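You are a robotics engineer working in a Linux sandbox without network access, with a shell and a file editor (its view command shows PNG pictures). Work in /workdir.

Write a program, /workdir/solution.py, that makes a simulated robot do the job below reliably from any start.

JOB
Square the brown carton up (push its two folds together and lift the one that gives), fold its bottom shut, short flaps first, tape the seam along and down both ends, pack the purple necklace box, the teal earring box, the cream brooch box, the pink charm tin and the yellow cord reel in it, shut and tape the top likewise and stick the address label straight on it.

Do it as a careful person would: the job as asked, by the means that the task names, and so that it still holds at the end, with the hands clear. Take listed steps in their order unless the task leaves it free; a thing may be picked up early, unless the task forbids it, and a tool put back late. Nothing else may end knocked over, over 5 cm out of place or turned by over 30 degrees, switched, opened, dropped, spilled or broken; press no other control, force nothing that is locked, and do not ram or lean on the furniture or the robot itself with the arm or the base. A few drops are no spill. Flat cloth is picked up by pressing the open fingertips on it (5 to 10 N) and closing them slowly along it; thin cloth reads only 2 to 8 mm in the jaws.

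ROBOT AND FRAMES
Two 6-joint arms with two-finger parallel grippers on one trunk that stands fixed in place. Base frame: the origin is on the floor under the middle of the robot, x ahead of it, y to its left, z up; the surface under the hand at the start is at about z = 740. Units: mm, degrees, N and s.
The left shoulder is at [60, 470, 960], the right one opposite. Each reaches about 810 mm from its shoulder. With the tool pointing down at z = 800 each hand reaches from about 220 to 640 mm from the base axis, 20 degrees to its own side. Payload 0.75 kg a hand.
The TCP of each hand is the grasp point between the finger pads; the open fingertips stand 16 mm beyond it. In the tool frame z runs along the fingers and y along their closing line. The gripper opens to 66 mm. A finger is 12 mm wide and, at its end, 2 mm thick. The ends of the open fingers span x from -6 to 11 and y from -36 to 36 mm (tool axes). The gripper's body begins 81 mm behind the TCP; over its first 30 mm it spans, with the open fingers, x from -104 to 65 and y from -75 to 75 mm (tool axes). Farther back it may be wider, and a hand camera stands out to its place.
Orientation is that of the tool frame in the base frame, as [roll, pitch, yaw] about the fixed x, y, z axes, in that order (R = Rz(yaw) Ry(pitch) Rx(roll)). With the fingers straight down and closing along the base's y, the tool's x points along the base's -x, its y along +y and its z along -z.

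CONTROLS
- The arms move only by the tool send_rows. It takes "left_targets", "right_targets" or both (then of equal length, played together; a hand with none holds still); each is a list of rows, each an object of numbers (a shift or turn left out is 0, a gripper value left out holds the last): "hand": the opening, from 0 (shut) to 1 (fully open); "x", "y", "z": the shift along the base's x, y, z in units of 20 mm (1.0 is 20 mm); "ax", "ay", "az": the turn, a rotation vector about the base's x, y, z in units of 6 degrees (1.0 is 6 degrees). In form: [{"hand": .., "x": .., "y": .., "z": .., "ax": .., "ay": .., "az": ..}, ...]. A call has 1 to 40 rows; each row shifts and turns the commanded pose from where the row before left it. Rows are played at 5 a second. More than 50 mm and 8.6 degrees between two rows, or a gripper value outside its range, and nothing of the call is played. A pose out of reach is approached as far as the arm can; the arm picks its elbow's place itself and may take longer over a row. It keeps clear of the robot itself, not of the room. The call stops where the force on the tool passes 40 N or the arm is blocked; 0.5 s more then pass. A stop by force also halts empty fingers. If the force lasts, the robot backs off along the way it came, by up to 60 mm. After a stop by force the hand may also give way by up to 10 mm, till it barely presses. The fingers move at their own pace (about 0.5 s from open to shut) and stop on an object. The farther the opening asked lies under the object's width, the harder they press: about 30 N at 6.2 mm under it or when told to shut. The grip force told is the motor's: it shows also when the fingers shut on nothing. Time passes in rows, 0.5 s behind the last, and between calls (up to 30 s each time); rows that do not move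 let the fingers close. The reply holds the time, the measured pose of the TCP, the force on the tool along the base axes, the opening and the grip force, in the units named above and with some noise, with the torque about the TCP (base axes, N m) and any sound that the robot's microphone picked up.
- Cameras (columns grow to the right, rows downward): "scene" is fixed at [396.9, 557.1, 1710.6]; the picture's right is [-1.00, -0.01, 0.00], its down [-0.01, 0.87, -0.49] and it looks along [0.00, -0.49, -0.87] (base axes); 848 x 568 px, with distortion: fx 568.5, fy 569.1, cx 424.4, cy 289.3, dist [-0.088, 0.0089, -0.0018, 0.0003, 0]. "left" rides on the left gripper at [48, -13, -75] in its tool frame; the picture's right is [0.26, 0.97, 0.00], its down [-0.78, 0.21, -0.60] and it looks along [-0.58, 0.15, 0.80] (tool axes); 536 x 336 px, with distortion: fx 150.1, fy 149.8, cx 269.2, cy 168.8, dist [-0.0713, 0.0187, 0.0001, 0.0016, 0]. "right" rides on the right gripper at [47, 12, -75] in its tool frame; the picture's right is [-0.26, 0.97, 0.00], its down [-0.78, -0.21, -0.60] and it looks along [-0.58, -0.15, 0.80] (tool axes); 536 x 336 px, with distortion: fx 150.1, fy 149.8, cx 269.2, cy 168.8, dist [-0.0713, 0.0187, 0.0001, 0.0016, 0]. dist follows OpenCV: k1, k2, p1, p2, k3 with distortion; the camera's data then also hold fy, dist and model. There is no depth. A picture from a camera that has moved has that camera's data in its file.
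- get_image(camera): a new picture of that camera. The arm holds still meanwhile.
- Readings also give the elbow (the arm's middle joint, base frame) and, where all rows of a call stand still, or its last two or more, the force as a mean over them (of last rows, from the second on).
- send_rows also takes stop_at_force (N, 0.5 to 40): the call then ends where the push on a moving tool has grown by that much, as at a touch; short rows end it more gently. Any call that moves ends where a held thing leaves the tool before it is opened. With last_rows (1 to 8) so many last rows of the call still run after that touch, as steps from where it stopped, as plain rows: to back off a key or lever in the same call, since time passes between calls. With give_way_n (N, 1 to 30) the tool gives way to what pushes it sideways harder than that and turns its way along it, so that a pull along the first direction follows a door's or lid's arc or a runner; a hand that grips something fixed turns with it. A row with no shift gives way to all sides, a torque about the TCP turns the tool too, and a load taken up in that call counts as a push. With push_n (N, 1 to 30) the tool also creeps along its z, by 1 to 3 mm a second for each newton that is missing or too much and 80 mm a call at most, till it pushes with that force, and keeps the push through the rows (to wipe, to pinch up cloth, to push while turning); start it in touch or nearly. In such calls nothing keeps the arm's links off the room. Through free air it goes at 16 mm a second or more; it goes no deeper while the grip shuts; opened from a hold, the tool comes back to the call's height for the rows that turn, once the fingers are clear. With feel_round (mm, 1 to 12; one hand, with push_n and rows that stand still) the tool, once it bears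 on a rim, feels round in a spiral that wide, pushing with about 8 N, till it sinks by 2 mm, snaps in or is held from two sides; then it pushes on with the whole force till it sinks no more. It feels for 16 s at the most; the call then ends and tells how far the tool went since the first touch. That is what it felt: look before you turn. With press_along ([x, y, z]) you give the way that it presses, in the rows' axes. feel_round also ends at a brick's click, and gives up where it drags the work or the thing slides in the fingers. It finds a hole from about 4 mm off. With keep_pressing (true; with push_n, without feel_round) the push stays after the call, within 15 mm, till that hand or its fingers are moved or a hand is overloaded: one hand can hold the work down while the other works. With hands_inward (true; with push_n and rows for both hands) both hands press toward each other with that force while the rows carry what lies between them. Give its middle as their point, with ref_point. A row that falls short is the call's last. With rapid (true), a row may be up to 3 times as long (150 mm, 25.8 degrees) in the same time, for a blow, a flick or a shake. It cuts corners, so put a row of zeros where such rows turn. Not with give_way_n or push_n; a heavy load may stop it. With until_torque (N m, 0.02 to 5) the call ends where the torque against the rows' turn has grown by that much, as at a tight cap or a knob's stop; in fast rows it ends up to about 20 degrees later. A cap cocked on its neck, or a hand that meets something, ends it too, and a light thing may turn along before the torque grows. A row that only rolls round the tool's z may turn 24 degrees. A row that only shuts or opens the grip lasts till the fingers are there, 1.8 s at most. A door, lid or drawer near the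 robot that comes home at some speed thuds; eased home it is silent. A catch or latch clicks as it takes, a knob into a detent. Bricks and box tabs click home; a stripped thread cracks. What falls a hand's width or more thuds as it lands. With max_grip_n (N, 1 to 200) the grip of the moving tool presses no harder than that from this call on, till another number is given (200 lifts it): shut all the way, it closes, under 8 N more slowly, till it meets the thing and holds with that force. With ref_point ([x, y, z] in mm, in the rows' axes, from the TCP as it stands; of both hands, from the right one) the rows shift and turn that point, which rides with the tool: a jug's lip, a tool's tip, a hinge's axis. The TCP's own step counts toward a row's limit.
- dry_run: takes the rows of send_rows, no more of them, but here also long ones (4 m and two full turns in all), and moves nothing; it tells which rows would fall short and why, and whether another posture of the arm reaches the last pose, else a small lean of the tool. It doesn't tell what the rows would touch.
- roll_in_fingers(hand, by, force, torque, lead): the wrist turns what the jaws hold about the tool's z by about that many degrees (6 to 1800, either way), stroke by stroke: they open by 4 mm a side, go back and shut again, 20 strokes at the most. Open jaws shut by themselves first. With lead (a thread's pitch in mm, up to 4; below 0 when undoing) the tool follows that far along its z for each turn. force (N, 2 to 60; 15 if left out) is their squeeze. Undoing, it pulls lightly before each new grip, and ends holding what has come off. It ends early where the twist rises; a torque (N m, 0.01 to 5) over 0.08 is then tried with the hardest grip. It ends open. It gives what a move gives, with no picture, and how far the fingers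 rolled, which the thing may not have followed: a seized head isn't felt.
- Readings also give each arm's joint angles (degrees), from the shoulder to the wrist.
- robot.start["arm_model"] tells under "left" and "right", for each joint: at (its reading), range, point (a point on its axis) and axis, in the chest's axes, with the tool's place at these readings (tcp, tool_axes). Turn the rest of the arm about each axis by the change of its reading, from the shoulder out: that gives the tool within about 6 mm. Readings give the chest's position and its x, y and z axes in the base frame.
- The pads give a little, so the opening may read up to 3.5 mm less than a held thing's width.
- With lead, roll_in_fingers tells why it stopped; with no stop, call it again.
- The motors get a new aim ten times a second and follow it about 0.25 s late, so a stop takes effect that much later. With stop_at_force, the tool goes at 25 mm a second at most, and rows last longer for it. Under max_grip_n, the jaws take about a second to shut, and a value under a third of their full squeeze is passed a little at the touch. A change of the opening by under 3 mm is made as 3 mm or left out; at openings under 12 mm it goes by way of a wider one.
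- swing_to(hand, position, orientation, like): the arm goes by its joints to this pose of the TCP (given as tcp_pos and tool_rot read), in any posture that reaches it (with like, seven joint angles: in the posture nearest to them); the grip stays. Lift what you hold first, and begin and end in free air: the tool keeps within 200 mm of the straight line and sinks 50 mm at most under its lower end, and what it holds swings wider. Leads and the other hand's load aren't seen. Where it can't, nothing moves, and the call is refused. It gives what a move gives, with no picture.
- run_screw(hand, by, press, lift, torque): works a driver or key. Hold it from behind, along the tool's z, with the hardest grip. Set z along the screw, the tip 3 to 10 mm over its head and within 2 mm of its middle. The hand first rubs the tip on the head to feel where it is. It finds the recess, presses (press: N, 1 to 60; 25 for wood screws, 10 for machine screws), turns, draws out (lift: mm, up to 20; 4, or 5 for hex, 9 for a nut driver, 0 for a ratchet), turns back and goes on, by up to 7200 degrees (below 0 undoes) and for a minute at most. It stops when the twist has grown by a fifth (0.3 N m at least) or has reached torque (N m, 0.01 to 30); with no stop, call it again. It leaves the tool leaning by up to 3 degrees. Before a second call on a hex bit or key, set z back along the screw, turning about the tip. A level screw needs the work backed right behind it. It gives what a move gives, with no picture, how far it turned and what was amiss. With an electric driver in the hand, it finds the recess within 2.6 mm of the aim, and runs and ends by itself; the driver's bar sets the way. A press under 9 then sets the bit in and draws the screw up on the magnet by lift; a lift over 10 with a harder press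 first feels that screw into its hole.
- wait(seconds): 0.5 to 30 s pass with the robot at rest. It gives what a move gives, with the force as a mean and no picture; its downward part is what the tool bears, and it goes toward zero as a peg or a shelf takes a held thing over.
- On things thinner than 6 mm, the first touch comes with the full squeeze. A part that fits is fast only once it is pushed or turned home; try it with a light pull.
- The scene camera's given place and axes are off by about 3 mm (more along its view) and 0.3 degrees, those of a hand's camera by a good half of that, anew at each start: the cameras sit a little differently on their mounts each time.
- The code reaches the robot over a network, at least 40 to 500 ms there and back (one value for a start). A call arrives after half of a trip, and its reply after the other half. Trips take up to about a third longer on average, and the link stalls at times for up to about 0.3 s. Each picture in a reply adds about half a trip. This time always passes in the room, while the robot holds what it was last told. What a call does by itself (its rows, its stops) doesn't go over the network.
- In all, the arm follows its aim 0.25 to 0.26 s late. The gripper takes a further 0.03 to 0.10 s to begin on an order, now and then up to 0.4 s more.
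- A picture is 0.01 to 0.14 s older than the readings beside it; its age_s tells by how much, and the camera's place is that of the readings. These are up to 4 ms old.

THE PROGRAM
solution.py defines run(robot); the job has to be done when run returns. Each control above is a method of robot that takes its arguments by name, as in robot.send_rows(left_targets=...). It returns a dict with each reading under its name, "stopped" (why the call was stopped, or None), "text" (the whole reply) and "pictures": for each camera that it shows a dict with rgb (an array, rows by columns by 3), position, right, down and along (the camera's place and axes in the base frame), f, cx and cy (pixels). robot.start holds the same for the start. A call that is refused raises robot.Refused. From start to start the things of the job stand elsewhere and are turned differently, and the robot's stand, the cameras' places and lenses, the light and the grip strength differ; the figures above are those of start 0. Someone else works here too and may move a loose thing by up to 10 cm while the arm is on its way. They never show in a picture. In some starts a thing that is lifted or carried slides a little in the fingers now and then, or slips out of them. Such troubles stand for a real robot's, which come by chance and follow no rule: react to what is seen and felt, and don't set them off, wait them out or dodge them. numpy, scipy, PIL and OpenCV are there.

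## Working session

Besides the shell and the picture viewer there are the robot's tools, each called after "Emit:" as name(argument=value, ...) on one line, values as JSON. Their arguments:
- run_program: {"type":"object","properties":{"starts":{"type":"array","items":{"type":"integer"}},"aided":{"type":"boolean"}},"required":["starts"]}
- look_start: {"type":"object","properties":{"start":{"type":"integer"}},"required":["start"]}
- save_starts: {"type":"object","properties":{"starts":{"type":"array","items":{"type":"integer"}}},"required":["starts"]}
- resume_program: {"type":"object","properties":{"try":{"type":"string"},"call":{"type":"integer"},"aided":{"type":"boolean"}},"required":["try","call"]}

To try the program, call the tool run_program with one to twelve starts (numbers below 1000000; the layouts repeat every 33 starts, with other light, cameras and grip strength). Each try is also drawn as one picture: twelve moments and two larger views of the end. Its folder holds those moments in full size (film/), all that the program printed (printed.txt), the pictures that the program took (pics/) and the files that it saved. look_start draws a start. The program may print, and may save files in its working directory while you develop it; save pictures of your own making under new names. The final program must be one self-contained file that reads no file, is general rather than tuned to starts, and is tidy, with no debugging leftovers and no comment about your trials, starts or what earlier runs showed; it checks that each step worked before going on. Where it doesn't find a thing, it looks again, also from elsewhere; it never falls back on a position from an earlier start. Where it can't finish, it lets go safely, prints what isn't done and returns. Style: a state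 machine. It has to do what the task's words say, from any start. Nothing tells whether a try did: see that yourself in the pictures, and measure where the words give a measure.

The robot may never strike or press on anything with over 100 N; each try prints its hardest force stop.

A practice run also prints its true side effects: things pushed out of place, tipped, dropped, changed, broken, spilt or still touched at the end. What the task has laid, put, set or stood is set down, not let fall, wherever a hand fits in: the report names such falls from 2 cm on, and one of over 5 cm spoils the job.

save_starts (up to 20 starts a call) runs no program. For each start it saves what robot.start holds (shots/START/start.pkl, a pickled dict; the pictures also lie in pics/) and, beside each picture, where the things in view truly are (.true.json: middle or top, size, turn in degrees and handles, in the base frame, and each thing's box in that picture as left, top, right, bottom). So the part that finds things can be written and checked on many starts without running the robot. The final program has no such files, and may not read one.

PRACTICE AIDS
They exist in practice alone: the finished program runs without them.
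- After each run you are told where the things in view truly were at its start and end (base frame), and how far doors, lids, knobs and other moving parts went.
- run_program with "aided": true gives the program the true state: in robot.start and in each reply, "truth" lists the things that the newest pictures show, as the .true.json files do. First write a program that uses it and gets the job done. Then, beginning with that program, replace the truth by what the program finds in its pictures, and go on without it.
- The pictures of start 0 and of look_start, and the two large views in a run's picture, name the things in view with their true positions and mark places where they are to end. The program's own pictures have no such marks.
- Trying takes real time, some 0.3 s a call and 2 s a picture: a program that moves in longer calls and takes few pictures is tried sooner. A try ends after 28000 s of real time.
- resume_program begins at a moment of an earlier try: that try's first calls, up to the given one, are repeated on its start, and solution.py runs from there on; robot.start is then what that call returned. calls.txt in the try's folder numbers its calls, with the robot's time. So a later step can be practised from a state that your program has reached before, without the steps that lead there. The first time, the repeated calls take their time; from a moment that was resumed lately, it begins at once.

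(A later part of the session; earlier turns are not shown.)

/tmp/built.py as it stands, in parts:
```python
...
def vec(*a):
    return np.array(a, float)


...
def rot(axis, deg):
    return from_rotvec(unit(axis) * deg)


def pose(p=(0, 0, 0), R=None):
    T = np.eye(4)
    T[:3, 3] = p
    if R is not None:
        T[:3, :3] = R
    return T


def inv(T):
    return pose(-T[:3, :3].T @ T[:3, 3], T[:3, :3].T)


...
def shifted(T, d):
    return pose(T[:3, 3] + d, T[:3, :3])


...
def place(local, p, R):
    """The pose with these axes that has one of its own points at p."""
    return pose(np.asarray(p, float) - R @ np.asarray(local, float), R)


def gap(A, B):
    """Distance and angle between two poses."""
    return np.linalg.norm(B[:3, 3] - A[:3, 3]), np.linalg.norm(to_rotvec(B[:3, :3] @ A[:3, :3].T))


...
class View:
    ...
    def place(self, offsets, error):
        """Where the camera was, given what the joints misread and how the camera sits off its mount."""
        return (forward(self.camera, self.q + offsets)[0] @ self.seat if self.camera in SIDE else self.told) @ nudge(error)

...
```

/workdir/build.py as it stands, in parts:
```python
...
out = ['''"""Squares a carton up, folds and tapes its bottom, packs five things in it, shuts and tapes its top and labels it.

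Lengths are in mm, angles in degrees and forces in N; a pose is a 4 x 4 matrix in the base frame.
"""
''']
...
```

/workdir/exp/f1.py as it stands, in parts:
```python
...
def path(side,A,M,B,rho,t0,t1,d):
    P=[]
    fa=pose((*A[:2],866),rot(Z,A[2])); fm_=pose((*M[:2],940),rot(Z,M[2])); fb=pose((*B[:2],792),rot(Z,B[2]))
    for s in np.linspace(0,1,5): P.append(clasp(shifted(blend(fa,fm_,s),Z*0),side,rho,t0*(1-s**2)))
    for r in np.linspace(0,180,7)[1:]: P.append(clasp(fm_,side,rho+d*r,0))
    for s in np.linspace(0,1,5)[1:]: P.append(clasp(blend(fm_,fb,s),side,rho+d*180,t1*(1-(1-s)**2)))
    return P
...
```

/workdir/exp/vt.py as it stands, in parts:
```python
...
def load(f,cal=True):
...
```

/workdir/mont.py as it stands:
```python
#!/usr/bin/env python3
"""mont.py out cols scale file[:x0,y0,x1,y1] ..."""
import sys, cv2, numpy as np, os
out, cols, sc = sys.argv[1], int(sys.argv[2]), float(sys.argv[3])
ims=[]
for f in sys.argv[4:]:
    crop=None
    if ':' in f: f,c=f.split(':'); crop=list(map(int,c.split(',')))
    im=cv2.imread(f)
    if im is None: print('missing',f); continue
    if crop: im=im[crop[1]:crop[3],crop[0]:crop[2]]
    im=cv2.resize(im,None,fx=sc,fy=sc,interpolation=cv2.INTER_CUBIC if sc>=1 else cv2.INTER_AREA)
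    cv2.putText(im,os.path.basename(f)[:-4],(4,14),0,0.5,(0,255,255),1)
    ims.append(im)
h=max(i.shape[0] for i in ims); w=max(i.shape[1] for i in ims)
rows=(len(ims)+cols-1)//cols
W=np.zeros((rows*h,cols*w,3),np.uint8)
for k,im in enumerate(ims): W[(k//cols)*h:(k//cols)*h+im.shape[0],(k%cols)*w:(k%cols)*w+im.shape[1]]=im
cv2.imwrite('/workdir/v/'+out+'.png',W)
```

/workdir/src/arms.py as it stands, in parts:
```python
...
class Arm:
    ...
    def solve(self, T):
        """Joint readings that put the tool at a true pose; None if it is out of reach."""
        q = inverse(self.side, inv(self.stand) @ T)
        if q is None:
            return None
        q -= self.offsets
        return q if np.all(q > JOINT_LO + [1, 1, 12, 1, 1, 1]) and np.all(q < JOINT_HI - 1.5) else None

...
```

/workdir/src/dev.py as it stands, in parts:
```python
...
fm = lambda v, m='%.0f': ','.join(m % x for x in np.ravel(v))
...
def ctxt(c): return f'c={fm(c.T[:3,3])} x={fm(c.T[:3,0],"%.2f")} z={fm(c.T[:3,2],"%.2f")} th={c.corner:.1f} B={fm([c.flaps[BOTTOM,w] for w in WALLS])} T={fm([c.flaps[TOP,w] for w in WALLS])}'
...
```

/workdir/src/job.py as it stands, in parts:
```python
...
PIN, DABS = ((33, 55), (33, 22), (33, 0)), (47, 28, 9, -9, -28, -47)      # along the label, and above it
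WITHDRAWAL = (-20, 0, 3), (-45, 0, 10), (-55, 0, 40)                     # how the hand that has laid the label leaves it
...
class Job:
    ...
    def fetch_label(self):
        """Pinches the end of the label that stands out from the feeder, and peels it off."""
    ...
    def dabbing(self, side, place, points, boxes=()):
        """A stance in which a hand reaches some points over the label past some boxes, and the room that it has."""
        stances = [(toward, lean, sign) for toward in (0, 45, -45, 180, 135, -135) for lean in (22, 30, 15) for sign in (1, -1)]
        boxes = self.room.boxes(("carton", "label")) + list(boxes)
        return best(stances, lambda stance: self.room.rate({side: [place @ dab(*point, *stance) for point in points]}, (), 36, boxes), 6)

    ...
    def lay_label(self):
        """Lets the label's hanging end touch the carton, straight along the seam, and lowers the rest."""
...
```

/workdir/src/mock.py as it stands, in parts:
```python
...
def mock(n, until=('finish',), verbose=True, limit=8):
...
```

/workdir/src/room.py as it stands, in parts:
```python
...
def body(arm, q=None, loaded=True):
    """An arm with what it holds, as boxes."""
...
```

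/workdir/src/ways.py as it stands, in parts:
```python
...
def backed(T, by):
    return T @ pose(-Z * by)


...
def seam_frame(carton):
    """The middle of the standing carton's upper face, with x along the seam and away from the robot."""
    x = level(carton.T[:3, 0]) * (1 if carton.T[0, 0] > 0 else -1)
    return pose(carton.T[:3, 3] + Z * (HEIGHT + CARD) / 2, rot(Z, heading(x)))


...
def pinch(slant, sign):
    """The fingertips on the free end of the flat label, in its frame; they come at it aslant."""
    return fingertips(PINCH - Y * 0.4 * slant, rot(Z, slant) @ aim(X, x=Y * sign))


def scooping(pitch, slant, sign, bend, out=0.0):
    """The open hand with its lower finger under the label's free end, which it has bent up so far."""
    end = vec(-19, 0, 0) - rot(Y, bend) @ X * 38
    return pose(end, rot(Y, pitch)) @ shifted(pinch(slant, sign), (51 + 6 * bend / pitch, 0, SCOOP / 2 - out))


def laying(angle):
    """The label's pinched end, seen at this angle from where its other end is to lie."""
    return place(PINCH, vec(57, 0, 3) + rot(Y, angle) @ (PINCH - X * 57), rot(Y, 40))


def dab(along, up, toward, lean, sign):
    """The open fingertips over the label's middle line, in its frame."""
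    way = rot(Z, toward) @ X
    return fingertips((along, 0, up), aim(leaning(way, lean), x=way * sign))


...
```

View /workdir/v/m.png

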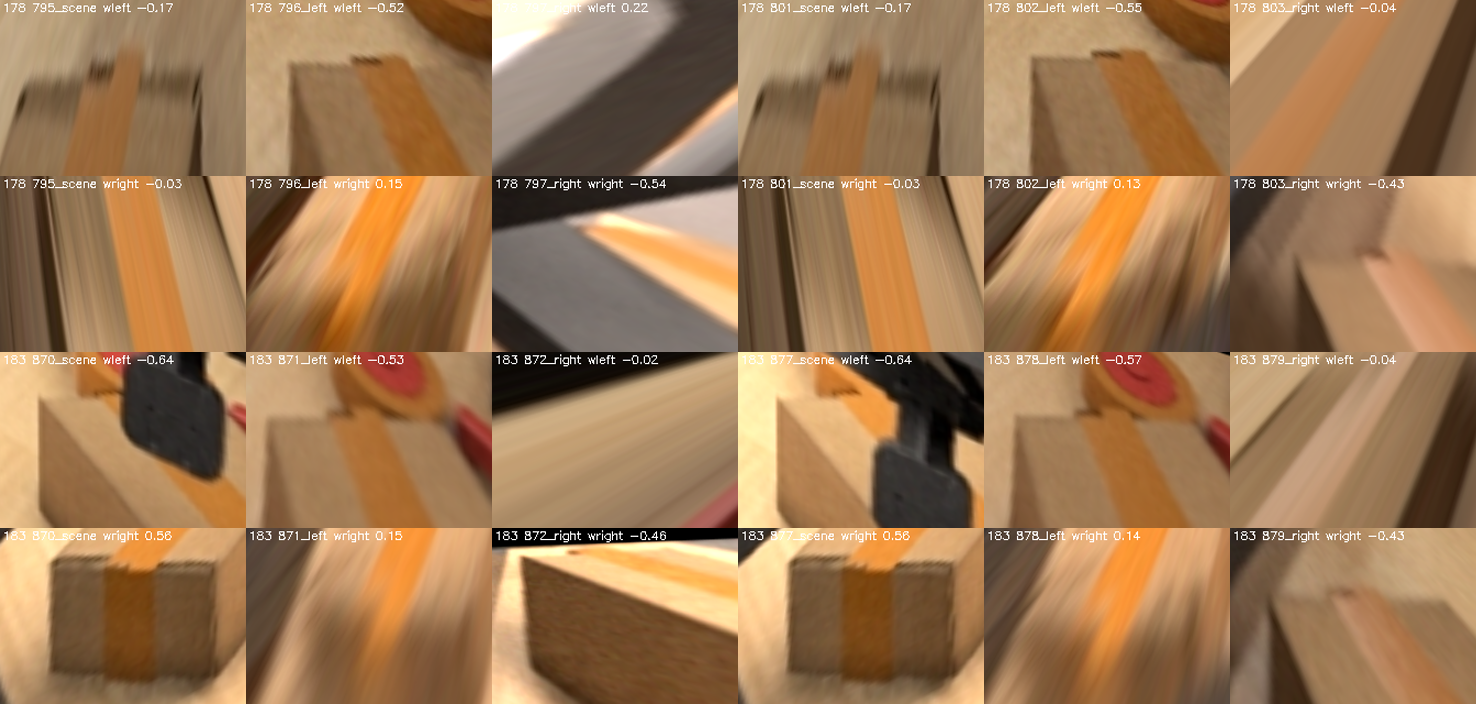

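```bash
cd /workdir/exp; N=48 python3 ends2.py 161_start178 161_start183; cd ..; ls exp src; cat build.py | head -40
```

```text
exp:
087_start0.pkl
087_start0_free.pkl
087_start13.pkl
087_start13_free.pkl
087_start4.pkl
087_start4_free.pkl
__pycache__
a1.py
a2.py
a3.py
a4.py
a5.py
a6.py
a7.py
a8.py
a9.py
b1.py
c1.py
c2.py
dabs.py
e.py
e1.py
e2.py
e3.py
e4.py
e5.py
e6.py
ed.py
ends.py
ends2.py
f1.py
g1.py
g2.py
g3.py
g4.py
g5.py
g6.py
g7.py
g8.py
gn.py
h1.py
h2.py
h3.py
h4.py
h5.py
h6.py
h7.py
h8.py
hid.pkl
holds.pkl
i1.py
i2.py
i3.py
i4.py
i5.py
i6.py
i7.py
i8.py
i9.py
j1.py
j2.py
j3.py
j4.py
j5.py
j6.py
j7.py
j8.py
j9.py
k1.py
k2.py
k3.py
k4.py
k5.py
k6.py
l1.py
l2.py
l3.py
lay.py
lg.sh
m1.py
m2.py
m3.py
m4.py
m5.py
m6.py
mockall.sh
n1.py
n2.py
n3.py
n4.py
n5.py
n6.py
o1
o2
p1.py
p2.py
peek.txt
press.py
sq.py
t1.py
t2.py
t3.py
t4.py
t5.py
tails.py
tops.py
tp.py
trace_tape.txt
u1.py
u2.py
u3.pkl
u3.py
u4.py
u5.py
u6.py
u7.py
vt.py
w1.py
w2.py
w3.py
w4.py
w5.py
w6.py
walls.py
where_roller.txt
x1.py
x2.py

src:
__pycache__
arms.py
bodies.py
camtools.py
dev.py
dev0.py
edges.py
eyes.py
geom.py
job.py
mock.py
room.py
sight.py
stub.txt
vision0.py
ways.py
"""Joins src/*.py into one file without the development notes."""
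import re, sys, ast
out = ['''"""Squares a carton up, folds and tapes its bottom, packs five things in it, shuts and tapes its top and labels it.

Lengths are in mm, angles in degrees and forces in N; a pose is a 4 x 4 matrix in the base frame.
"""
''']
for name in 'geom bodies arms room ways sight edges eyes job'.split():
    text = open(f'/workdir/src/{name}.py').read()
    lines = [l for l in text.split('\n') if not re.match(r'from \w+ import \*', l) and 'self.note(' not in l]
    out.append('\n'.join(lines).strip('\n') + '\n\n\n')
code = ''.join(out).rstrip('\n') + '\n'
tree = ast.parse(code)
names = [n.id for n in ast.walk(tree) if isinstance(n, ast.Name) and isinstance(n.ctx, ast.Load)]
names += [n.attr for n in ast.walk(tree) if isinstance(n, ast.Attribute) and isinstance(n.ctx, ast.Load)] + [n.value for n in ast.walk(tree) if isinstance(n, ast.Constant) and isinstance(n.value, str)]
for n in ast.walk(tree):
    if isinstance(n, (ast.FunctionDef, ast.ClassDef)) and n.name not in names and n.name not in ('run', '__init__'): print('unused', n.name)
    if isinstance(n, ast.Attribute) and isinstance(n.ctx, ast.Store) and n.attr not in names: print('unused attr', n.attr)
    if isinstance(n, ast.FunctionDef):
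        used = {m.id for m in ast.walk(n) if isinstance(m, ast.Name) and isinstance(m.ctx, ast.Load)}
        made = {m.id for m in ast.walk(n) if isinstance(m, ast.Name) and isinstance(m.ctx, ast.Store)} | {a.arg for a in n.args.args}
        if made - used - {'_', 'self'}: print('unused in', n.name, made - used - {'_', 'self'})
tops = [m.id for n in tree.body if isinstance(n, ast.Assign) for t in n.targets for m in ast.walk(t) if isinstance(m, ast.Name) and isinstance(m.ctx, ast.Store)] + [n.name for n in tree.body if hasattr(n, 'name')]
print('unused', [t for t in tops if t not in names], 'twice', {t for t in tops if tops.count(t) > 1}, len(code.split('\n')), 'lines, longest', max(map(len, code.split('\n'))))
open(sys.argv[1] if len(sys.argv) > 1 else '/workdir/solution.py', 'w').write(code)
```

View /workdir/v/m.png

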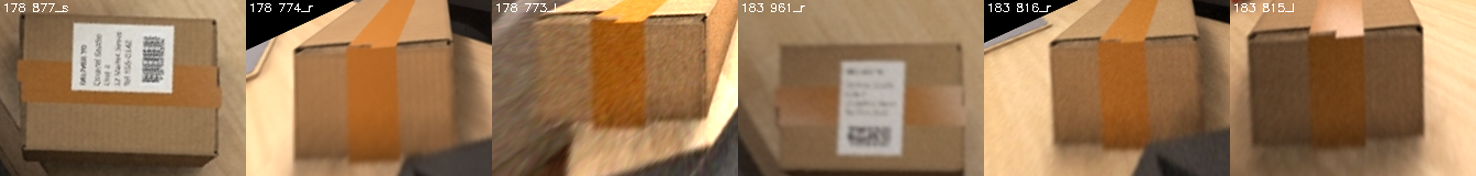

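```bash
cd /workdir
sed -n 872,940p runs/161_start183/calls.txt | cut -c1-220; grep -n "def best" -A22 src/*.py | head -50; grep -n "def choose" -A16 src/job.py; grep -n "def scooping" -B12 -A22 src/ways.py; cat src/stub.txt; sed -n 1,200p src/dev.py | grep -n "def \|class "
```

```text
872 1866.3 s wait
873 1866.6 s get_image
874 1867.0 s get_image
875 1867.5 s get_image
876 1873.2 s wait
877 1873.5 s get_image
878 1874.0 s get_image
879 1876.7 s send_rows
880 1878.2 s send_rows
881 1880.0 s send_rows
882 1881.8 s send_rows
883 1883.8 s send_rows
884 1885.1 s wait
885 1885.4 s get_image
886 1885.9 s get_image
887 1892.5 s send_rows
888 1898.5 s send_rows
889 1900.3 s send_rows
890 1902.3 s send_rows
891 1904.1 s send_rows
892 1906.0 s send_rows
893 1911.2 s send_rows
894 1913.3 s send_rows
895 1919.7 s send_rows
896 1925.7 s send_rows
897 1927.0 s wait
898 1927.3 s get_image
899 1927.8 s get_image
900 1928.2 s get_image
901 1933.8 s send_rows
902 1938.6 s send_rows
903 1939.9 s wait
904 1940.2 s get_image
905 1940.7 s get_image
906 1941.2 s get_image
907 1943.6 s send_rows
908 1945.2 s send_rows
909 1946.4 s send_rows
910 1948.0 s send_rows
911 1949.6 s send_rows
912 1950.8 s send_rows
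913 1952.5 s send_rows
914 1954.1 s send_rows
915 1955.3 s send_rows
916 1956.9 s send_rows
917 1958.5 s send_rows
918 1959.9 s send_rows
919 1961.7 s send_rows
920 1963.3 s send_rows
921 1964.7 s send_rows
922 1966.4 s send_rows
923 1968.0 s send_rows
924 1969.4 s send_rows
925 1971.2 s send_rows
926 1979.9 s send_rows
927 1981.3 s wait
928 1981.6 s get_image
929 1982.1 s get_image
930 1982.5 s get_image
931 1984.5 s send_rows
src/ways.py:132:def best(choices, rate, enough=15.0):
src/ways.py-133-    """The first choice that leaves enough room, or else the one that leaves most."""
src/ways.py-134-    top, winner = -1e9, None
src/ways.py-135-    for choice in choices:
src/ways.py-136-        room = rate(choice)
src/ways.py-137-        if room > top:
src/ways.py-138-            top, winner = room, choice
src/ways.py-139-        if room >= enough:
src/ways.py-140-            break
src/ways.py-141-    return winner, top
src/ways.py-142-
src/ways.py-143-
src/ways.py-144-def pinch(slant, sign):
src/ways.py-145-    """The fingertips on the free end of the flat label, in its frame; they come at it aslant."""
src/ways.py-146-    return fingertips(PINCH - Y * 0.4 * slant, rot(Z, slant) @ aim(X, x=Y * sign))
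src/ways.py-147-
src/ways.py-148-
src/ways.py-149-def scooping(pitch, slant, sign, bend, out=0.0):
src/ways.py-150-    """The open hand with its lower finger under the label's free end, which it has bent up so far."""
src/ways.py-151-    end = vec(-19, 0, 0) - rot(Y, bend) @ X * 38
src/ways.py-152-    return pose(end, rot(Y, pitch)) @ shifted(pinch(slant, sign), (51 + 6 * bend / pitch, 0, SCOOP / 2 - out))
src/ways.py-153-
src/ways.py-154-
171:    def choose(self, choices, rate, enough):
172-        """The first choice that leaves enough room, or else most; one that this step has tried before counts for less."""
173-        k = best(range(len(choices)), lambda k: min(rate(choices[k]), enough) - 5 * self.chosen[self.stage, k], enough)[0]
174-        self.note("chose", k, rate(choices[k]))
175-        self.chosen[self.stage, k] += 1
176-        return choices[k]
177-
178-    def see(self):
179-        """Looks at the carton from where the hands are. Gives the pictures if they show it."""
180-        views = self.eyes.look("scene", *SIDE)
181-        carton = self.eyes.carton(views, [self.carton] + self.guesses, None if upper(self.carton) in self.stuck else self.folded)
182-        if carton:
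183-            self.things["carton"] = carton
184-        return carton and views
185-
186-    def watch(self):
187-        """Both hands stand back and look at the carton, from elsewhere if they don't see it."""
137-        if room > top:
138-            top, winner = room, choice
139-        if room >= enough:
140-            break
141-    return winner, top
142-
143-
144-def pinch(slant, sign):
145-    """The fingertips on the free end of the flat label, in its frame; they come at it aslant."""
146-    return fingertips(PINCH - Y * 0.4 * slant, rot(Z, slant) @ aim(X, x=Y * sign))
147-
148-
149:def scooping(pitch, slant, sign, bend, out=0.0):
150-    """The open hand with its lower finger under the label's free end, which it has bent up so far."""
151-    end = vec(-19, 0, 0) - rot(Y, bend) @ X * 38
152-    return pose(end, rot(Y, pitch)) @ shifted(pinch(slant, sign), (51 + 6 * bend / pitch, 0, SCOOP / 2 - out))
153-
154-
155-def laying(angle):
156-    """The label's pinched end, seen at this angle from where its other end is to lie."""
157-    return place(PINCH, vec(57, 0, 3) + rot(Y, angle) @ (PINCH - X * 57), rot(Y, 40))
158-
159-
160-def dab(along, up, toward, lean, sign):
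161-    """The open fingertips over the label's middle line, in its frame."""
162-    way = rot(Z, toward) @ X
163-    return fingertips((along, 0, up), aim(leaning(way, lean), x=way * sign))
164-
165-
166-def gaze(side, p, lean, toward, roll):
167-    """A pose to look from, given for the left hand and mirrored for the right."""
168-    way = rot(Z, toward * SIDE[side]) @ X
169-    return pose(np.multiply(p, [1, SIDE[side], 1]), rot(np.cross(way, Z), lean) @ rot(Z, roll * SIDE[side]) @ aim(-Z, x=X))
170-
171-
import sys; sys.path[:0]=['/workdir/src','/workdir/exp']
from dev import *
def run(robot):
    out=sys.stdout; sys.stdout=open('log.txt','w',buffering=1)
    j=begin(robot); drive(j)
    sys.stdout=out; print(j.state, j.taped, len(j.packed), j.labelled)
8:def key(r):
10:def nearest(r):
16:def txt(a):
21:class Bot(Mover):
23:    def __getstate__(s): return {k: v for k, v in s.__dict__.items() if k not in ('robot', 'reply')}
24:    def call(s, name, **kw):
31:    def play(s, *a, **kw):
35:    def free(s, left=None, right=None, **kw):
40:    def show(s, tag='', hands='lr'):
47:def gun_true(t, prior):
49:    def res(v):
53:def carton_true(truth, guess=None):
66:    def res(v):
75:def ctxt(c): return f'c={fm(c.T[:3,3])} x={fm(c.T[:3,0],"%.2f")} z={fm(c.T[:3,2],"%.2f")} th={c.corner:.1f} B={fm([c.flaps[BOTTOM,w] for w in WALLS])} T={fm([c.flaps[TOP,w] for w in WALLS])}'
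76:def true_things(truth):
83:class DevEyes(Eyes):
85:    def look(s, *cams):
87:    def take(s, cam):
94:    def survey(s, views):
105:    def note(s, kind, *a):
137:def note(s, *a): print(f'    [{s.hands.n}]', *map(txt, a))
140:def mark(job):
146:def begin(robot):
153:def drive(job, until=()):
161:def camera_pose(h, p, target, up=Z, low=22):
166:def trace(job, cams=('scene',), what='carton'):
169:    def traced(s, *a, **k):
178:def roller(j, tag=''):
```

```bash
cd /workdir; d=runs/161_start183/pics; python3 mont.py m 3 0.9 $d/883_right.png $d/890_right.png $d/901_right.png $d/906_right.png $d/909_left.png $d/917_left.png; cat exp/mockall.sh; sed -n 1,80p src/mock.py
```

```text
#!/bin/bash
cd /workdir/src; export OMP_NUM_THREADS=1 OPENBLAS_NUM_THREADS=1
python3 mock.py "range(0,${1:-33},2)" ${2:-finish} > /tmp/ma.txt 2>&1 &
python3 mock.py "range(1,${1:-33},2)" ${2:-finish} > /tmp/mb.txt 2>&1; wait
cat /tmp/ma.txt /tmp/mb.txt | sort -n -s | grep "TROUBLE\|LOOP\|Error\|: -" | uniq | cut -c1-130
"""A kinematic stand-in for the robot, to check reach and clearance offline."""
from dev import *
class MockHands(Mover):
    n = 0; rows = 0
    def __init__(s, start):
        s.robot = None; s.reply = dict(start, text=''); s.arm = {side: Arm(side, start) for side in SIDE}; s.room = Room(s.arm); s.worst = {}; s.heard = collections.Counter()
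    def play(s, joints, jaws, **o):
        for side, v in jaws.items(): s.arm[side].opening = v
        s.n += 1; s.rows += len(next(iter(joints.values()))) + 3
        for side, run in joints.items():
            a = s.arm[side]; Q = np.array([q for q, p in run])
            s.keep('ease ' + side[0], s.room.ease(side, Q))
            s.keep('jump ' + side[0], 40 - np.abs(np.diff(np.vstack([a.aimed, Q]), axis=0)).max())
            names = {}
            for b in s.room.boxes(('carton', 'table')): names.setdefault(b.name, []).append(b)
            s.keep('self ' + side[0], s.room.clearance(side, Q, []).min())
            for n, bs in names.items(): s.keep(n + ' ' + side[0], s.room.clearance(side, Q, bs, most=20).min() if s.room.clearance(side, Q, [], most=20).min() >= 20 else 99)
            o = other(side); Qo = [q for q, p in joints[o]] if o in joints else [s.arm[o].aimed] * len(Q)
            s.keep('arms', min(s.room.clearance(side, Q[i], body(s.arm[o], Qo[i]))[0] for i in range(0, len(Q), 2)))
        for side, run in joints.items():
            a = s.arm[side]; a.aimed = run[-1][0].copy(); a.q = a.aimed.copy(); a.raw = forward(side, a.q)[0]; a.push = run[-1][1]
            a.jaws = a.opening; a.force = 0 * Z; a.lost = False
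        s.heard.update(rip=3)
    def touch(s, way, most, left=None, right=None, **o): return s.move(left=left, right=right) or True
    def keep(s, k, v): s.worst[k] = min(s.worst.get(k, 99), v)
    def show(s, *a, **k): pass
class MockEyes:
    def __init__(s, hands, truth): s.hands = hands; s.things = hands.room.things; s.truth = truth
    def look(s, *a): return [0]
    def survey(s, views):
        if 'carton' in s.truth: s.things.update(s.truth); return
        s.things.update(true_things(s.truth)); s.things['carton'] = carton_true(s.truth); s.things['easel'] = Thing('easel', pose((690, -50, TABLE)))
    def carton(s, *a, **k): return s.things['carton']
    def thing(s, *a): return True
    def held(s, *a, **k): return True
    def tape_on(s, *a): return True
    def hanging(s, *a): return None
    def coloured(s, *a): return 0
    def label_on(s, v, T): return T
Job.seize = lambda s, w, *sides, **o: s.hands.grip(**{h: w for h in sides})
def layout(n):
    if os.path.exists(f'/workdir/layouts/{n}.pkl'): return pickle.load(open(f'/workdir/layouts/{n}.pkl', 'rb'))
    out = json.load(open(f'/workdir/layouts/{n}.json'))
    out.setdefault('red tape gun', dict(centre=[440, -305, 769], yaw=0))
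    out.setdefault('brown carton', dict(centre=[457,46,742],yaw=-100))
    if 'grey project board' not in out:
        t=out['purple necklace box']; out['grey project board']=dict(centre=list(vec(*t['centre'][:2],745)+rot(Z,t['yaw'])@vec(5.3,-105.3,0)),yaw=t['yaw']+3)
    return out
def mock(n, until=('finish',), verbose=True, limit=8):
    hands = MockHands(pickle.load(open(f'/workdir/shots/{n}/start.pkl', 'rb'))); job = Job(hands, MockEyes(hands, layout(n))); job.note = (lambda *a: print('     ', *map(txt, a))) if 'NOTE' in os.environ else lambda *a: None
    seen = collections.Counter()
    while job.state and job.state not in until:
        hands.worst = {}; st = job.state; t = time.time(); r0 = hands.rows
        job.stage = st, len(job.taped), len(job.packed); job.tries[job.stage] += 1
        try: job.state = getattr(job, st)()
        except Trouble as e: print(n, st, 'TROUBLE', e); break
        seen[st] += 1
        if st != 'check' and seen[st] > 9: print(n, st, 'LOOP'); break
        bad = {k: round(v) for k, v in hands.worst.items() if v < (limit if k[:4] != 'ease' else 2) and not ('goods' in st and k[:-2] in GOODS and v > -11) and k[:-2] not in dict(fetch_gun=['gun'], fetch_label=['label', 'feeder']).get(st, ())}
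        if verbose or bad: print(n, st, bad, '%.1fs cpu, %.0f s' % (time.time() - t, (hands.rows - r0) / 5) if verbose else '')
    return job
if __name__ == '__main__':
    for n in eval(sys.argv[1]): mock(n, sys.argv[2].split(',') if len(sys.argv) > 2 else ('finish',), len(sys.argv) > 3)
```

View /workdir/v/m.png

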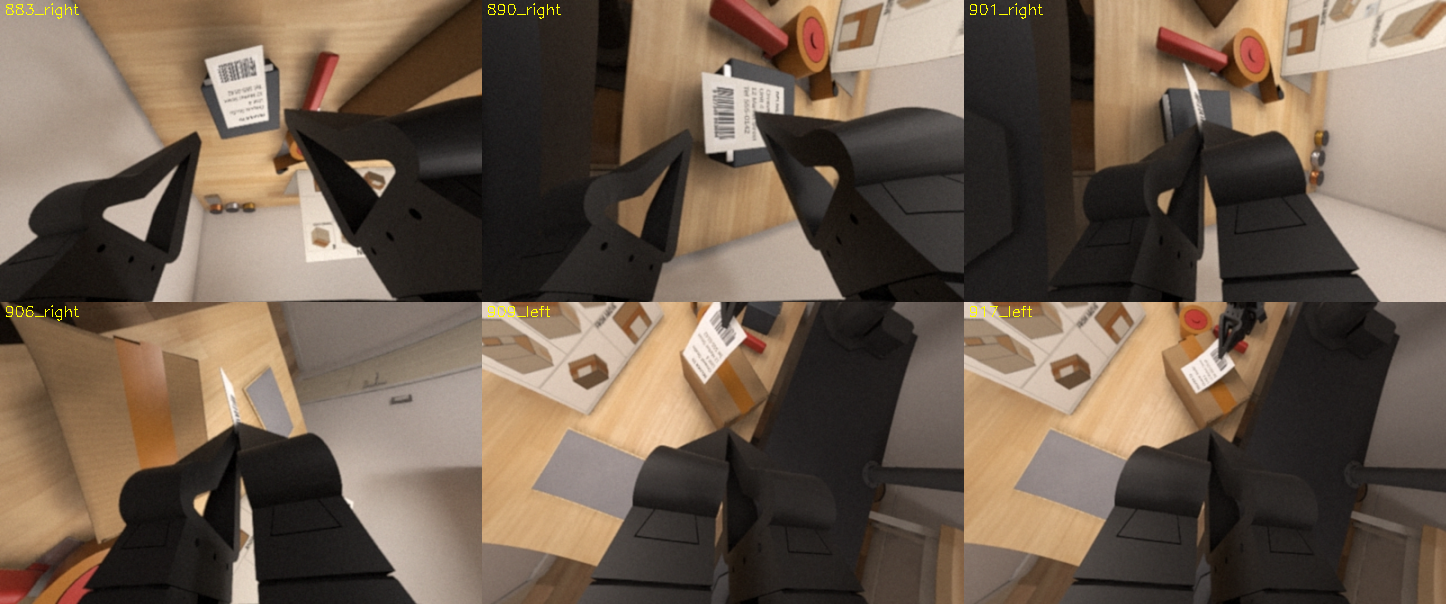

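```bash
cd /workdir/src; nproc; ls ../layouts | head -70 | tr '\n' ' '; cat > ../exp/lab1.py <<'E'
import sys; sys.path[:0]=['/workdir/src']
from mock import *
import copy
for n in eval(sys.argv[1]):
    f=f'/tmp/lab{n}.pkl'
    if not os.path.exists(f):
        job=mock(n,('fetch_label',),False,-99); job.note=None; pickle.dump(job,open(f,'wb'))
    job=pickle.load(open(f,'rb')); job.note=lambda *a:None
    if job.state!='fetch_label': print(n,'state',job.state); continue
    chosen=collections.Counter(); out=[]
    for attempt in range(4):
        j=pickle.load(open(f,'rb')); got=[]; j.note=lambda *a:got.append(a); j.chosen=chosen; j.stage=('fetch_label',2,5)
        choices=[(pitch, slant, sign) for slants in ((-25, -35, -15, -45, 0, -55), (25, 45)) for pitch in (45, 50, 55, 62, 70) for slant in slants for sign in (-1, 1)]
        try:
            j.fetch_label(); k=[g for g in got if g[0]=='chose'][0]
            j.stage=('lay_label',2,5); j.lay_label()
            R=inv(seam_frame(j.carton))@j.label_place
            out.append((choices[k[1]],round(k[2]),round(R[1,3]),round(np.degrees(np.arctan2(R[1,0],R[0,0])))))
        except Trouble as e: out.append(str(e)[:30])
    print(n,out,flush=True)
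E
export OMP_NUM_THREADS=1 OPENBLAS_NUM_THREADS=1; time timeout 550 python3 ../exp/lab1.py "[18,13]" 2>&1 | tail
```

```text
2
0.json 0.pkl 1.json 1.pkl 10.json 10.pkl 11.json 11.pkl 12.json 12.pkl 13.json 13.pkl 14.json 14.pkl 15.json 15.pkl 16.json 16.pkl 17.json 17.pkl 18.json 18.pkl 19.json 19.pkl 2.json 2.pkl 20.json 20.pkl 21.json 21.pkl 22.json 22.pkl 23.json 23.pkl 24.json 24.pkl 25.json 25.pkl 26.json 26.pkl 27.json 27.pkl 28.json 28.pkl 29.json 29.pkl 3.json 3.pkl 30.json 30.pkl 31.json 31.pkl 32.json 32.pkl 4.json 4.pkl 5.json 5.pkl 6.json 6.pkl 7.json 7.pkl 8.json 8.pkl 9.json 9.pkl 18 [((62, -25, -1), 8, 30, 180), ((62, -15, -1), 11, 30, 180), ((70, -25, -1), 15, 30, 180), ((70, -35, -1), 12, 30, 180)]
13 fetch_gun {'ease r': 2} 
13 return_gun {'ease r': 2} 
13 fetch_gun {'ease r': 2} 
13 return_gun {'ease r': 2} 
13 [((45, -25, -1), 10, 30, 180), ((45, -25, 1), 10, 30, 180), ((45, -15, -1), 20, 30, 180), ((45, -15, 1), 20, 30, 180)]
real	1m17.751s
user	1m13.961s
sys	0m0.443s
```

```bash
cd /workdir/src; cat > ../exp/lab2.py <<'E'
import sys; sys.path[:0]=['/workdir/src']
from mock import *
j=pickle.load(open('/tmp/lab18.pkl','rb')); j.note=lambda *a:None
print('gun',fm(j.things['gun'].T[:3,3]),'label',fm(j.things['label'].T[:3,3]),'carton',ctxt(j.carton))
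lab=j.things['label']
for name in ('855_right','859_right','883_right','890_right','830_right','826_right'):
    p=json.load(open(f'/workdir/runs/161_start183/pics/{name}.json'))
    C=np.column_stack([p['right'],p['down'],p['along']]); M=np.array([[-0.26,0.97,0],[-0.78,-0.21,-0.6],[-0.58,-0.15,0.8]]).T
    u,_,vt=np.linalg.svd(C@np.linalg.inv(M)); R=u@vt; T=pose(np.array(p['position'])-R@vec(47,12,-75),R)
    ch=[(pi,s,g) for pi in (45,50,55,62,70) for s in (-25,-35,-15,-45,0,-55,25,45) for g in (-1,1)]
    c=min(ch,key=lambda c:gap(T,backed(lab.T@scooping(*c,0,7),45))[1]); print(name,c,gap(T,backed(lab.T@scooping(*c,0,7),45)),fm(T[:3,3]))
arm=j.arm['right']; seam=seam_frame(j.carton)
for slant in (-25,-35,-15,-45,0,-55,25,45):
  for sign in (-1,1):
    j.pinched=inv(pinch(slant,sign))
    def way(place): return [place @ T @ inv(j.pinched) for T in (shifted(laying(70), Z * 40), *map(laying, (70, 55, 40, 24)))]
    def rate(place):
        poses = way(place)
        room = j.rate({"right": poses + [shifted(poses[-1], place[:3, :3] @ by) for by in WITHDRAWAL]}, ("label",), 0)
        return (round(room), None if room<-100 else round(j.dabbing("left", place, PIN, body(arm, arm.solve(poses[-1])))[1]))
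    print(slant,sign,[rate(seam @ pose(Y * 30 * side, rot(Z, turn))) for side, turn in ((1, 180), (-1, 180), (0, 90), (1, 0), (-1, 0))],flush=True)
E
export OMP_NUM_THREADS=1 OPENBLAS_NUM_THREADS=1; time python3 ../exp/lab2.py; grep -n "    def rate" -A22 job.py | sed -n 1,40p; grep -n "def rate" -A25 room.py
```

```text
gun 427,-253,769 label 331,-412,815 carton c=356,-64,792 x=0.86,-0.52,0.00 z=0.00,0.00,1.00 th=90.0 B=90,90,90,90 T=90,90,90,90
855_right (55, -25, -1) (116.24244428732798, 84.9470444543534) 304,-421,960
859_right (70, -15, -1) (7.596560797970071, 4.1898333009035795) 272,-392,859
883_right (55, -25, -1) (115.05958798883474, 84.73395560083158) 300,-421,959
890_right (55, 25, 1) (16.464431874767875, 15.313090486716778) 259,-448,855
830_right (70, -25, -1) (11.883764820396317, 4.583498982728549) 275,-374,859
826_right (55, -25, -1) (120.32282789502143, 85.04046394370565) 311,-417,962
-25 -1 [(24, 25), (30, 19), (24, 11), (-1000, None), (-1000, None)]
-25 1 [(28, 25), (36, 19), (-1000, None), (-1000, None), (-1000, None)]
-35 -1 [(18, 25), (37, 19), (37, 11), (-1000, None), (-1000, None)]
-35 1 [(23, 25), (35, 19), (-1000, None), (-1000, None), (-1000, None)]
-15 -1 [(16, 23), (24, 19), (9, 11), (-1000, None), (7, -5)]
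-15 1 [(16, 23), (31, 19), (-1000, None), (-1000, None), (-4, -5)]
-45 -1 [(7, 25), (35, 19), (25, 11), (-1000, None), (-1000, None)]
-45 1 [(11, 25), (34, 19), (-1000, None), (-1000, None), (-1000, None)]
0 -1 [(-1000, None), (14, 19), (-500, None), (7, -6), (28, -13)]
0 1 [(-1000, None), (14, 19), (-2, 11), (4, -7), (12, -13)]
-55 -1 [(4, 25), (32, 19), (11, 11), (-1000, None), (-1000, None)]
-55 1 [(2, 25), (32, 19), (-1000, None), (-1000, None), (-1000, None)]
25 -1 [(-1000, None), (-1000, None), (-1000, None), (34, -7), (36, -7)]
25 1 [(-1000, None), (-1000, None), (34, 11), (21, -6), (27, -7)]
45 -1 [(-1000, None), (-1000, None), (-1000, None), (11, 2), (26, 2)]
45 1 [(-1000, None), (-1000, None), (25, 11), (7, 2), (21, 2)]
168:    def rate(self, ways, but=(), opening=None):
169-        return self.room.rate(ways, but, opening)
170-
171-    def choose(self, choices, rate, enough):
172-        """The first choice that leaves enough room, or else most; one that this step has tried before counts for less."""
173-        k = best(range(len(choices)), lambda k: min(rate(choices[k]), enough) - 5 * self.chosen[self.stage, k], enough)[0]
174-        self.note("chose", k, rate(choices[k]))
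175-        self.chosen[self.stage, k] += 1
176-        return choices[k]
177-
178-    def see(self):
179-        """Looks at the carton from where the hands are. Gives the pictures if they show it."""
180-        views = self.eyes.look("scene", *SIDE)
181-        carton = self.eyes.carton(views, [self.carton] + self.guesses, None if upper(self.carton) in self.stuck else self.folded)
182-        if carton:
183-            self.things["carton"] = carton
184-        return carton and views
185-
186-    def watch(self):
187-        """Both hands stand back and look at the carton, from elsewhere if they don't see it."""
188-        middle = self.carton.T[:3, 3] * [1, 1, 0] + Z * min(self.carton.T[2, 3] + 30, 860)
189-        for target in (middle, vec(400, -20, 840), vec(460, -20, 800)):
190-            poses = {side: watching(side, target) for side in SIDE}
--
286:        def rate(T):
287-            moved = carton.copy(T)
288-            space = self.room.space(moved.boxes(), ("carton",))
289-            return space - 100 if space < 8 else self.room_at_folds(moved)
290-
291-        goal, most = best(places, rate, 9)
292-        self.note("room", room, most, goal[:2, 3], heading(goal[:3, 0]))
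293-        if most < room + 3:
294-            return "square"
295-        self.slide(goal, middle * [1, 1, 0] + Z * (TABLE + 10), level(carton.T[:3, 0]) * 110, 40)
296-        return "check"
297-
298-    def slide(self, goal, middle, apart, above):
299-        """Both hands press on the carton, to either side of its middle, and slide it over the table."""
300-        hands = self.hands
301-        moves = [blend(self.carton.T, goal, s) @ inv(self.carton.T) for s in np.linspace(0, 1, 6)]
73:    def rate(self, ways, but=(), opening=None, boxes=None):
74-        """The least room that one or both hands have along lists of poses; very low if they cannot follow them."""
75-        runs = {side: [self.arm[side].solve(T) for T in way] for side, way in ways.items()}
76-        if any(q is None for run in runs.values() for q in run):
77-            return -1000.0
78-        runs = {side: np.array(run) for side, run in runs.items()}
79-        if any(np.abs(np.diff(run, axis=0)).max(initial=0) > 150 for run in runs.values()):
80-            return -500.0
81-        boxes = self.boxes(but) if boxes is None else boxes
82-        least = min(min(self.ease(side, run), self.clearance(side, run, boxes, opening).min()) for side, run in runs.items())
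83-        if len(runs) == 2:
84-            for left, right in zip(runs["left"], runs["right"]):
85-                least = min(least, self.clearance("left", left, body(self.arm["right"], right), opening)[0] / 2)
86-        return least
87-
88-    def ways_out(self, side, q):
89-        """Joint readings a little way back, up and to the arm's own side."""
90-        arm = self.arm[side]
91-        T = arm.true(q)
92-        ways = (-T[:3, 2], Z, unit(Z - T[:3, 2] + 1e-6), unit(Z + Y * SIDE[side]), Y * SIDE[side])
93-        out = [arm.solve(shifted(T, way * by)) for way in ways for by in (40, 90)]
94-        return [far for far in out if far is not None and np.abs(far - q).max() < 60]
95-
96-    def route(self, side, goal, boxes):
97-        """Joint readings that lead to a goal past some boxes, as wide of them as can be."""
98-        for margin, attempts in ((22, 150), (15, 400), (8, 800)):
real	0m1.413s
user	0m1.317s
sys	0m0.047s
```

```bash
cd /workdir/src; grep -n "^PIN\|^DABS\|^WITHDRAWAL\|^PINCH\|^SCOOP" *.py; cat > ../exp/lab3.py <<'E'
import sys; sys.path[:0]=['/workdir/src']
from mock import *
j=pickle.load(open('/tmp/lab18.pkl','rb')); j.note=lambda *a:None
arm=j.arm['right']; seam=seam_frame(j.carton)
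for slant in (25,45):
  for sign in (-1,1):
    j.pinched=inv(pinch(slant,sign))
    for side in (1,-1):
        place=seam @ pose(Y * 30 * side)
        T=place@laying(24)@inv(j.pinched)
        boxes=j.room.boxes(("carton","label"))+list(body(arm,arm.solve(T)))
        r=[(round(j.room.rate({'left':[place@dab(*p,t,l,s) for p in PIN]},(),36,boxes)),t,l,s) for t in range(-180,180,15) for l in (15,22,30,40) for s in (1,-1)]
        print(slant,sign,side,sorted(r)[::-1][:8],flush=True)
E
export OMP_NUM_THREADS=1 OPENBLAS_NUM_THREADS=1; time python3 ../exp/lab3.py; cd ..; sed -n 792,872p runs/161_start183/calls.txt | awk '{printf "%s:%s:%s  ", $1,$2,substr($4,1,4)}'; echo; grep -l "fetch_label" runs/1[1-6][0-9]_*/printed.txt | xargs grep -h -H "^fetch_label:" | cut -c1-170
```

```text
job.py:30:PIN, DABS = ((33, 55), (33, 22), (33, 0)), (47, 28, 9, -9, -28, -47)      # along the label, and above it
job.py:31:WITHDRAWAL = (-20, 0, 3), (-45, 0, 10), (-55, 0, 40)                     # how the hand that has laid the label leaves it
ways.py:6:PINCH = vec(-34, 0, 0)          # where the label is held
ways.py:7:SCOOP = 50.0                    # how far open the jaws come at the label
25 -1 1 [(16, 105, 40, -1), (11, 105, 40, 1), (5, 105, 30, 1), (3, 105, 30, -1), (1, 90, 40, 1), (1, 90, 40, -1), (0, 120, 40, 1), (-1, 165, 15, 1)]
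25 -1 -1 [(9, 105, 40, 1), (9, 105, 40, -1), (0, 120, 40, 1), (-2, 120, 30, 1), (-3, 120, 40, -1), (-3, 120, 30, -1), (-3, 105, 30, 1), (-3, 105, 30, -1)]
25 1 1 [(16, 105, 40, -1), (15, 105, 40, 1), (7, 105, 30, -1), (5, 105, 30, 1), (1, 120, 40, -1), (1, 90, 40, 1), (1, 90, 40, -1), (0, 120, 40, 1)]
25 1 -1 [(9, 105, 40, 1), (9, 105, 40, -1), (1, 120, 40, -1), (0, 120, 40, 1), (-1, 120, 30, -1), (-2, 120, 30, 1), (-3, 105, 30, 1), (-3, 105, 30, -1)]
45 -1 1 [(18, 105, 40, 1), (18, 105, 40, -1), (16, 120, 40, -1), (13, 120, 40, 1), (8, 120, 30, 1), (8, 105, 30, 1), (8, 105, 30, -1), (6, 120, 30, -1)]
45 -1 -1 [(16, 120, 40, -1), (13, 120, 40, 1), (9, 105, 40, 1), (9, 105, 40, -1), (7, 120, 30, 1), (6, 120, 30, -1), (2, 135, 30, 1), (1, 135, 40, 1)]
45 1 1 [(18, 105, 40, 1), (18, 105, 40, -1), (17, 120, 40, 1), (16, 120, 40, -1), (10, 120, 30, -1), (8, 120, 30, 1), (8, 105, 30, 1), (8, 105, 30, -1)]
45 1 -1 [(17, 120, 40, 1), (16, 120, 40, -1), (9, 105, 40, 1), (9, 105, 40, -1), (7, 120, 30, 1), (7, 120, 30, -1), (4, 135, 40, 1), (2, 135, 40, -1)]
792:1730.2:send  793:1731.5:wait  794:1731.8:get_  795:1732.2:get_  796:1736.1:send  797:1737.4:wait  798:1737.7:get_  799:1738.2:get_  800:1739.9:send  801:1741.1:send  802:1743.1:send  803:1744.5:send  804:1746.2:send  805:1747.8:send  806:1749.9:send  807:1751.9:send  808:1753.9:send  809:1755.9:send  810:1757.2:wait  811:1757.5:get_  812:1758.0:get_  813:1758.4:get_  814:1766.3:send  815:1767.6:send  816:1768.8:send  817:1770.1:wait  818:1770.5:get_  819:1770.9:get_  820:1771.4:get_  821:1778.5:send  822:1779.8:wait  823:1780.1:get_  824:1780.7:get_  825:1785.0:send  826:1786.3:wait  827:1786.6:get_  828:1787.0:get_  829:1788.7:send  830:1790.8:send  831:1792.2:send  832:1793.8:send  833:1795.4:send  834:1797.5:send  835:1799.5:send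  836:1801.5:send  837:1803.5:send  838:1804.8:wait  839:1805.1:get_  840:1805.6:get_  841:1806.1:get_  842:1814.8:send  843:1816.0:send  844:1817.2:send  845:1818.5:wait  846:1818.8:get_  847:1819.3:get_  848:1819.8:get_  849:1826.9:send  850:1828.2:wait  851:1828.5:get_  852:1828.9:get_  853:1833.7:send  854:1834.7:send  855:1835.7:send  856:1836.7:send  857:1838.0:wait  858:1838.3:get_  859:1838.7:get_  860:1840.4:send  861:1841.7:send  862:1842.6:send  863:1844.6:send  864:1848.6:send  865:1852.0:send  866:1853.6:send  867:1855.3:send  868:1858.7:send  869:1860.1:wait  870:1860.3:get_  871:1865.0:send  872:1866.3:wait  
runs/116_start79/printed.txt:fetch_label: the right hand stops 37 mm short
runs/116_start79/printed.txt:fetch_label: the label has been moved
runs/116_start79/printed.txt:fetch_label: stopped in row 10 (right hand): the force on the tool passed its limit at 40 N
runs/116_start79/printed.txt:fetch_label: the label is not to be found
runs/116_start79/printed.txt:fetch_label: the label is not to be found
runs/116_start79/printed.txt:fetch_label: the label is not to be found
runs/116_start85/printed.txt:fetch_label: stopped in row 10 (right hand): the force on the tool passed its limit at 40 N
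runs/116_start85/printed.txt:fetch_label: the label has been moved
runs/116_start85/printed.txt:fetch_label: the label has been moved
runs/116_start85/printed.txt:fetch_label: the label has been moved
runs/116_start85/printed.txt:fetch_label: the right hand stops 69 mm short
runs/161_start178/printed.txt:fetch_label: the right hand stops 45 mm short
runs/161_start183/printed.txt:fetch_label: stopped in row 3 (right hand): the force on the tool passed its limit at 40 N
runs/161_start183/printed.txt:fetch_label: stopped in row 3 (right hand): the force on the tool passed its limit at 44 N
real	0m1.938s
user	0m1.805s
sys	0m0.050s
```

```bash
cd /workdir; for d in runs/160_start* runs/161_start*; do cmp -s solution.py $d/solution.py || echo DIFFERS $d; done; ls -d runs/160_start* runs/161_start* | wc -l; grep -c "packed, taped and labelled" runs/16[01]_start*/printed.txt | grep -c ":1"; grep -v "packed, taped and labelled" runs/16[01]_start*/printed.txt; python3 -m py_compile solution.py && echo compiles; grep -n "open(\|truth\|pickle\|imwrite\|note(" solution.py; grep -n "^import\|^from" solution.py
```

```text
24
24
runs/160_start163/printed.txt:fetch_gun: stopped in row 5 (right hand): the held thing left the tool; the commanded pose is now the measured one
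runs/160_start172/printed.txt:square: the folds do not give
runs/161_start174/printed.txt:square: the folds do not give
runs/161_start175/printed.txt:square: the folds do not give
runs/161_start175/printed.txt:return_gun: stopped in row 5 (right hand): the held thing left the tool; the commanded pose is now the measured one
runs/161_start178/printed.txt:fetch_label: the right hand stops 45 mm short
runs/161_start183/printed.txt:make_room: stopped in row 6 (right hand): the force on the tool passed its limit at 40 N
runs/161_start183/printed.txt:The tape has parted; another strip is laid.
runs/161_start183/printed.txt:fetch_label: stopped in row 3 (right hand): the force on the tool passed its limit at 40 N
runs/161_start183/printed.txt:fetch_label: stopped in row 3 (right hand): the force on the tool passed its limit at 44 N
compiles
5:import collections
6:import functools
7:import itertools
8:import math
9:import re
10:import numpy as np
11:import cv2
12:from scipy.spatial.transform import Rotation
```

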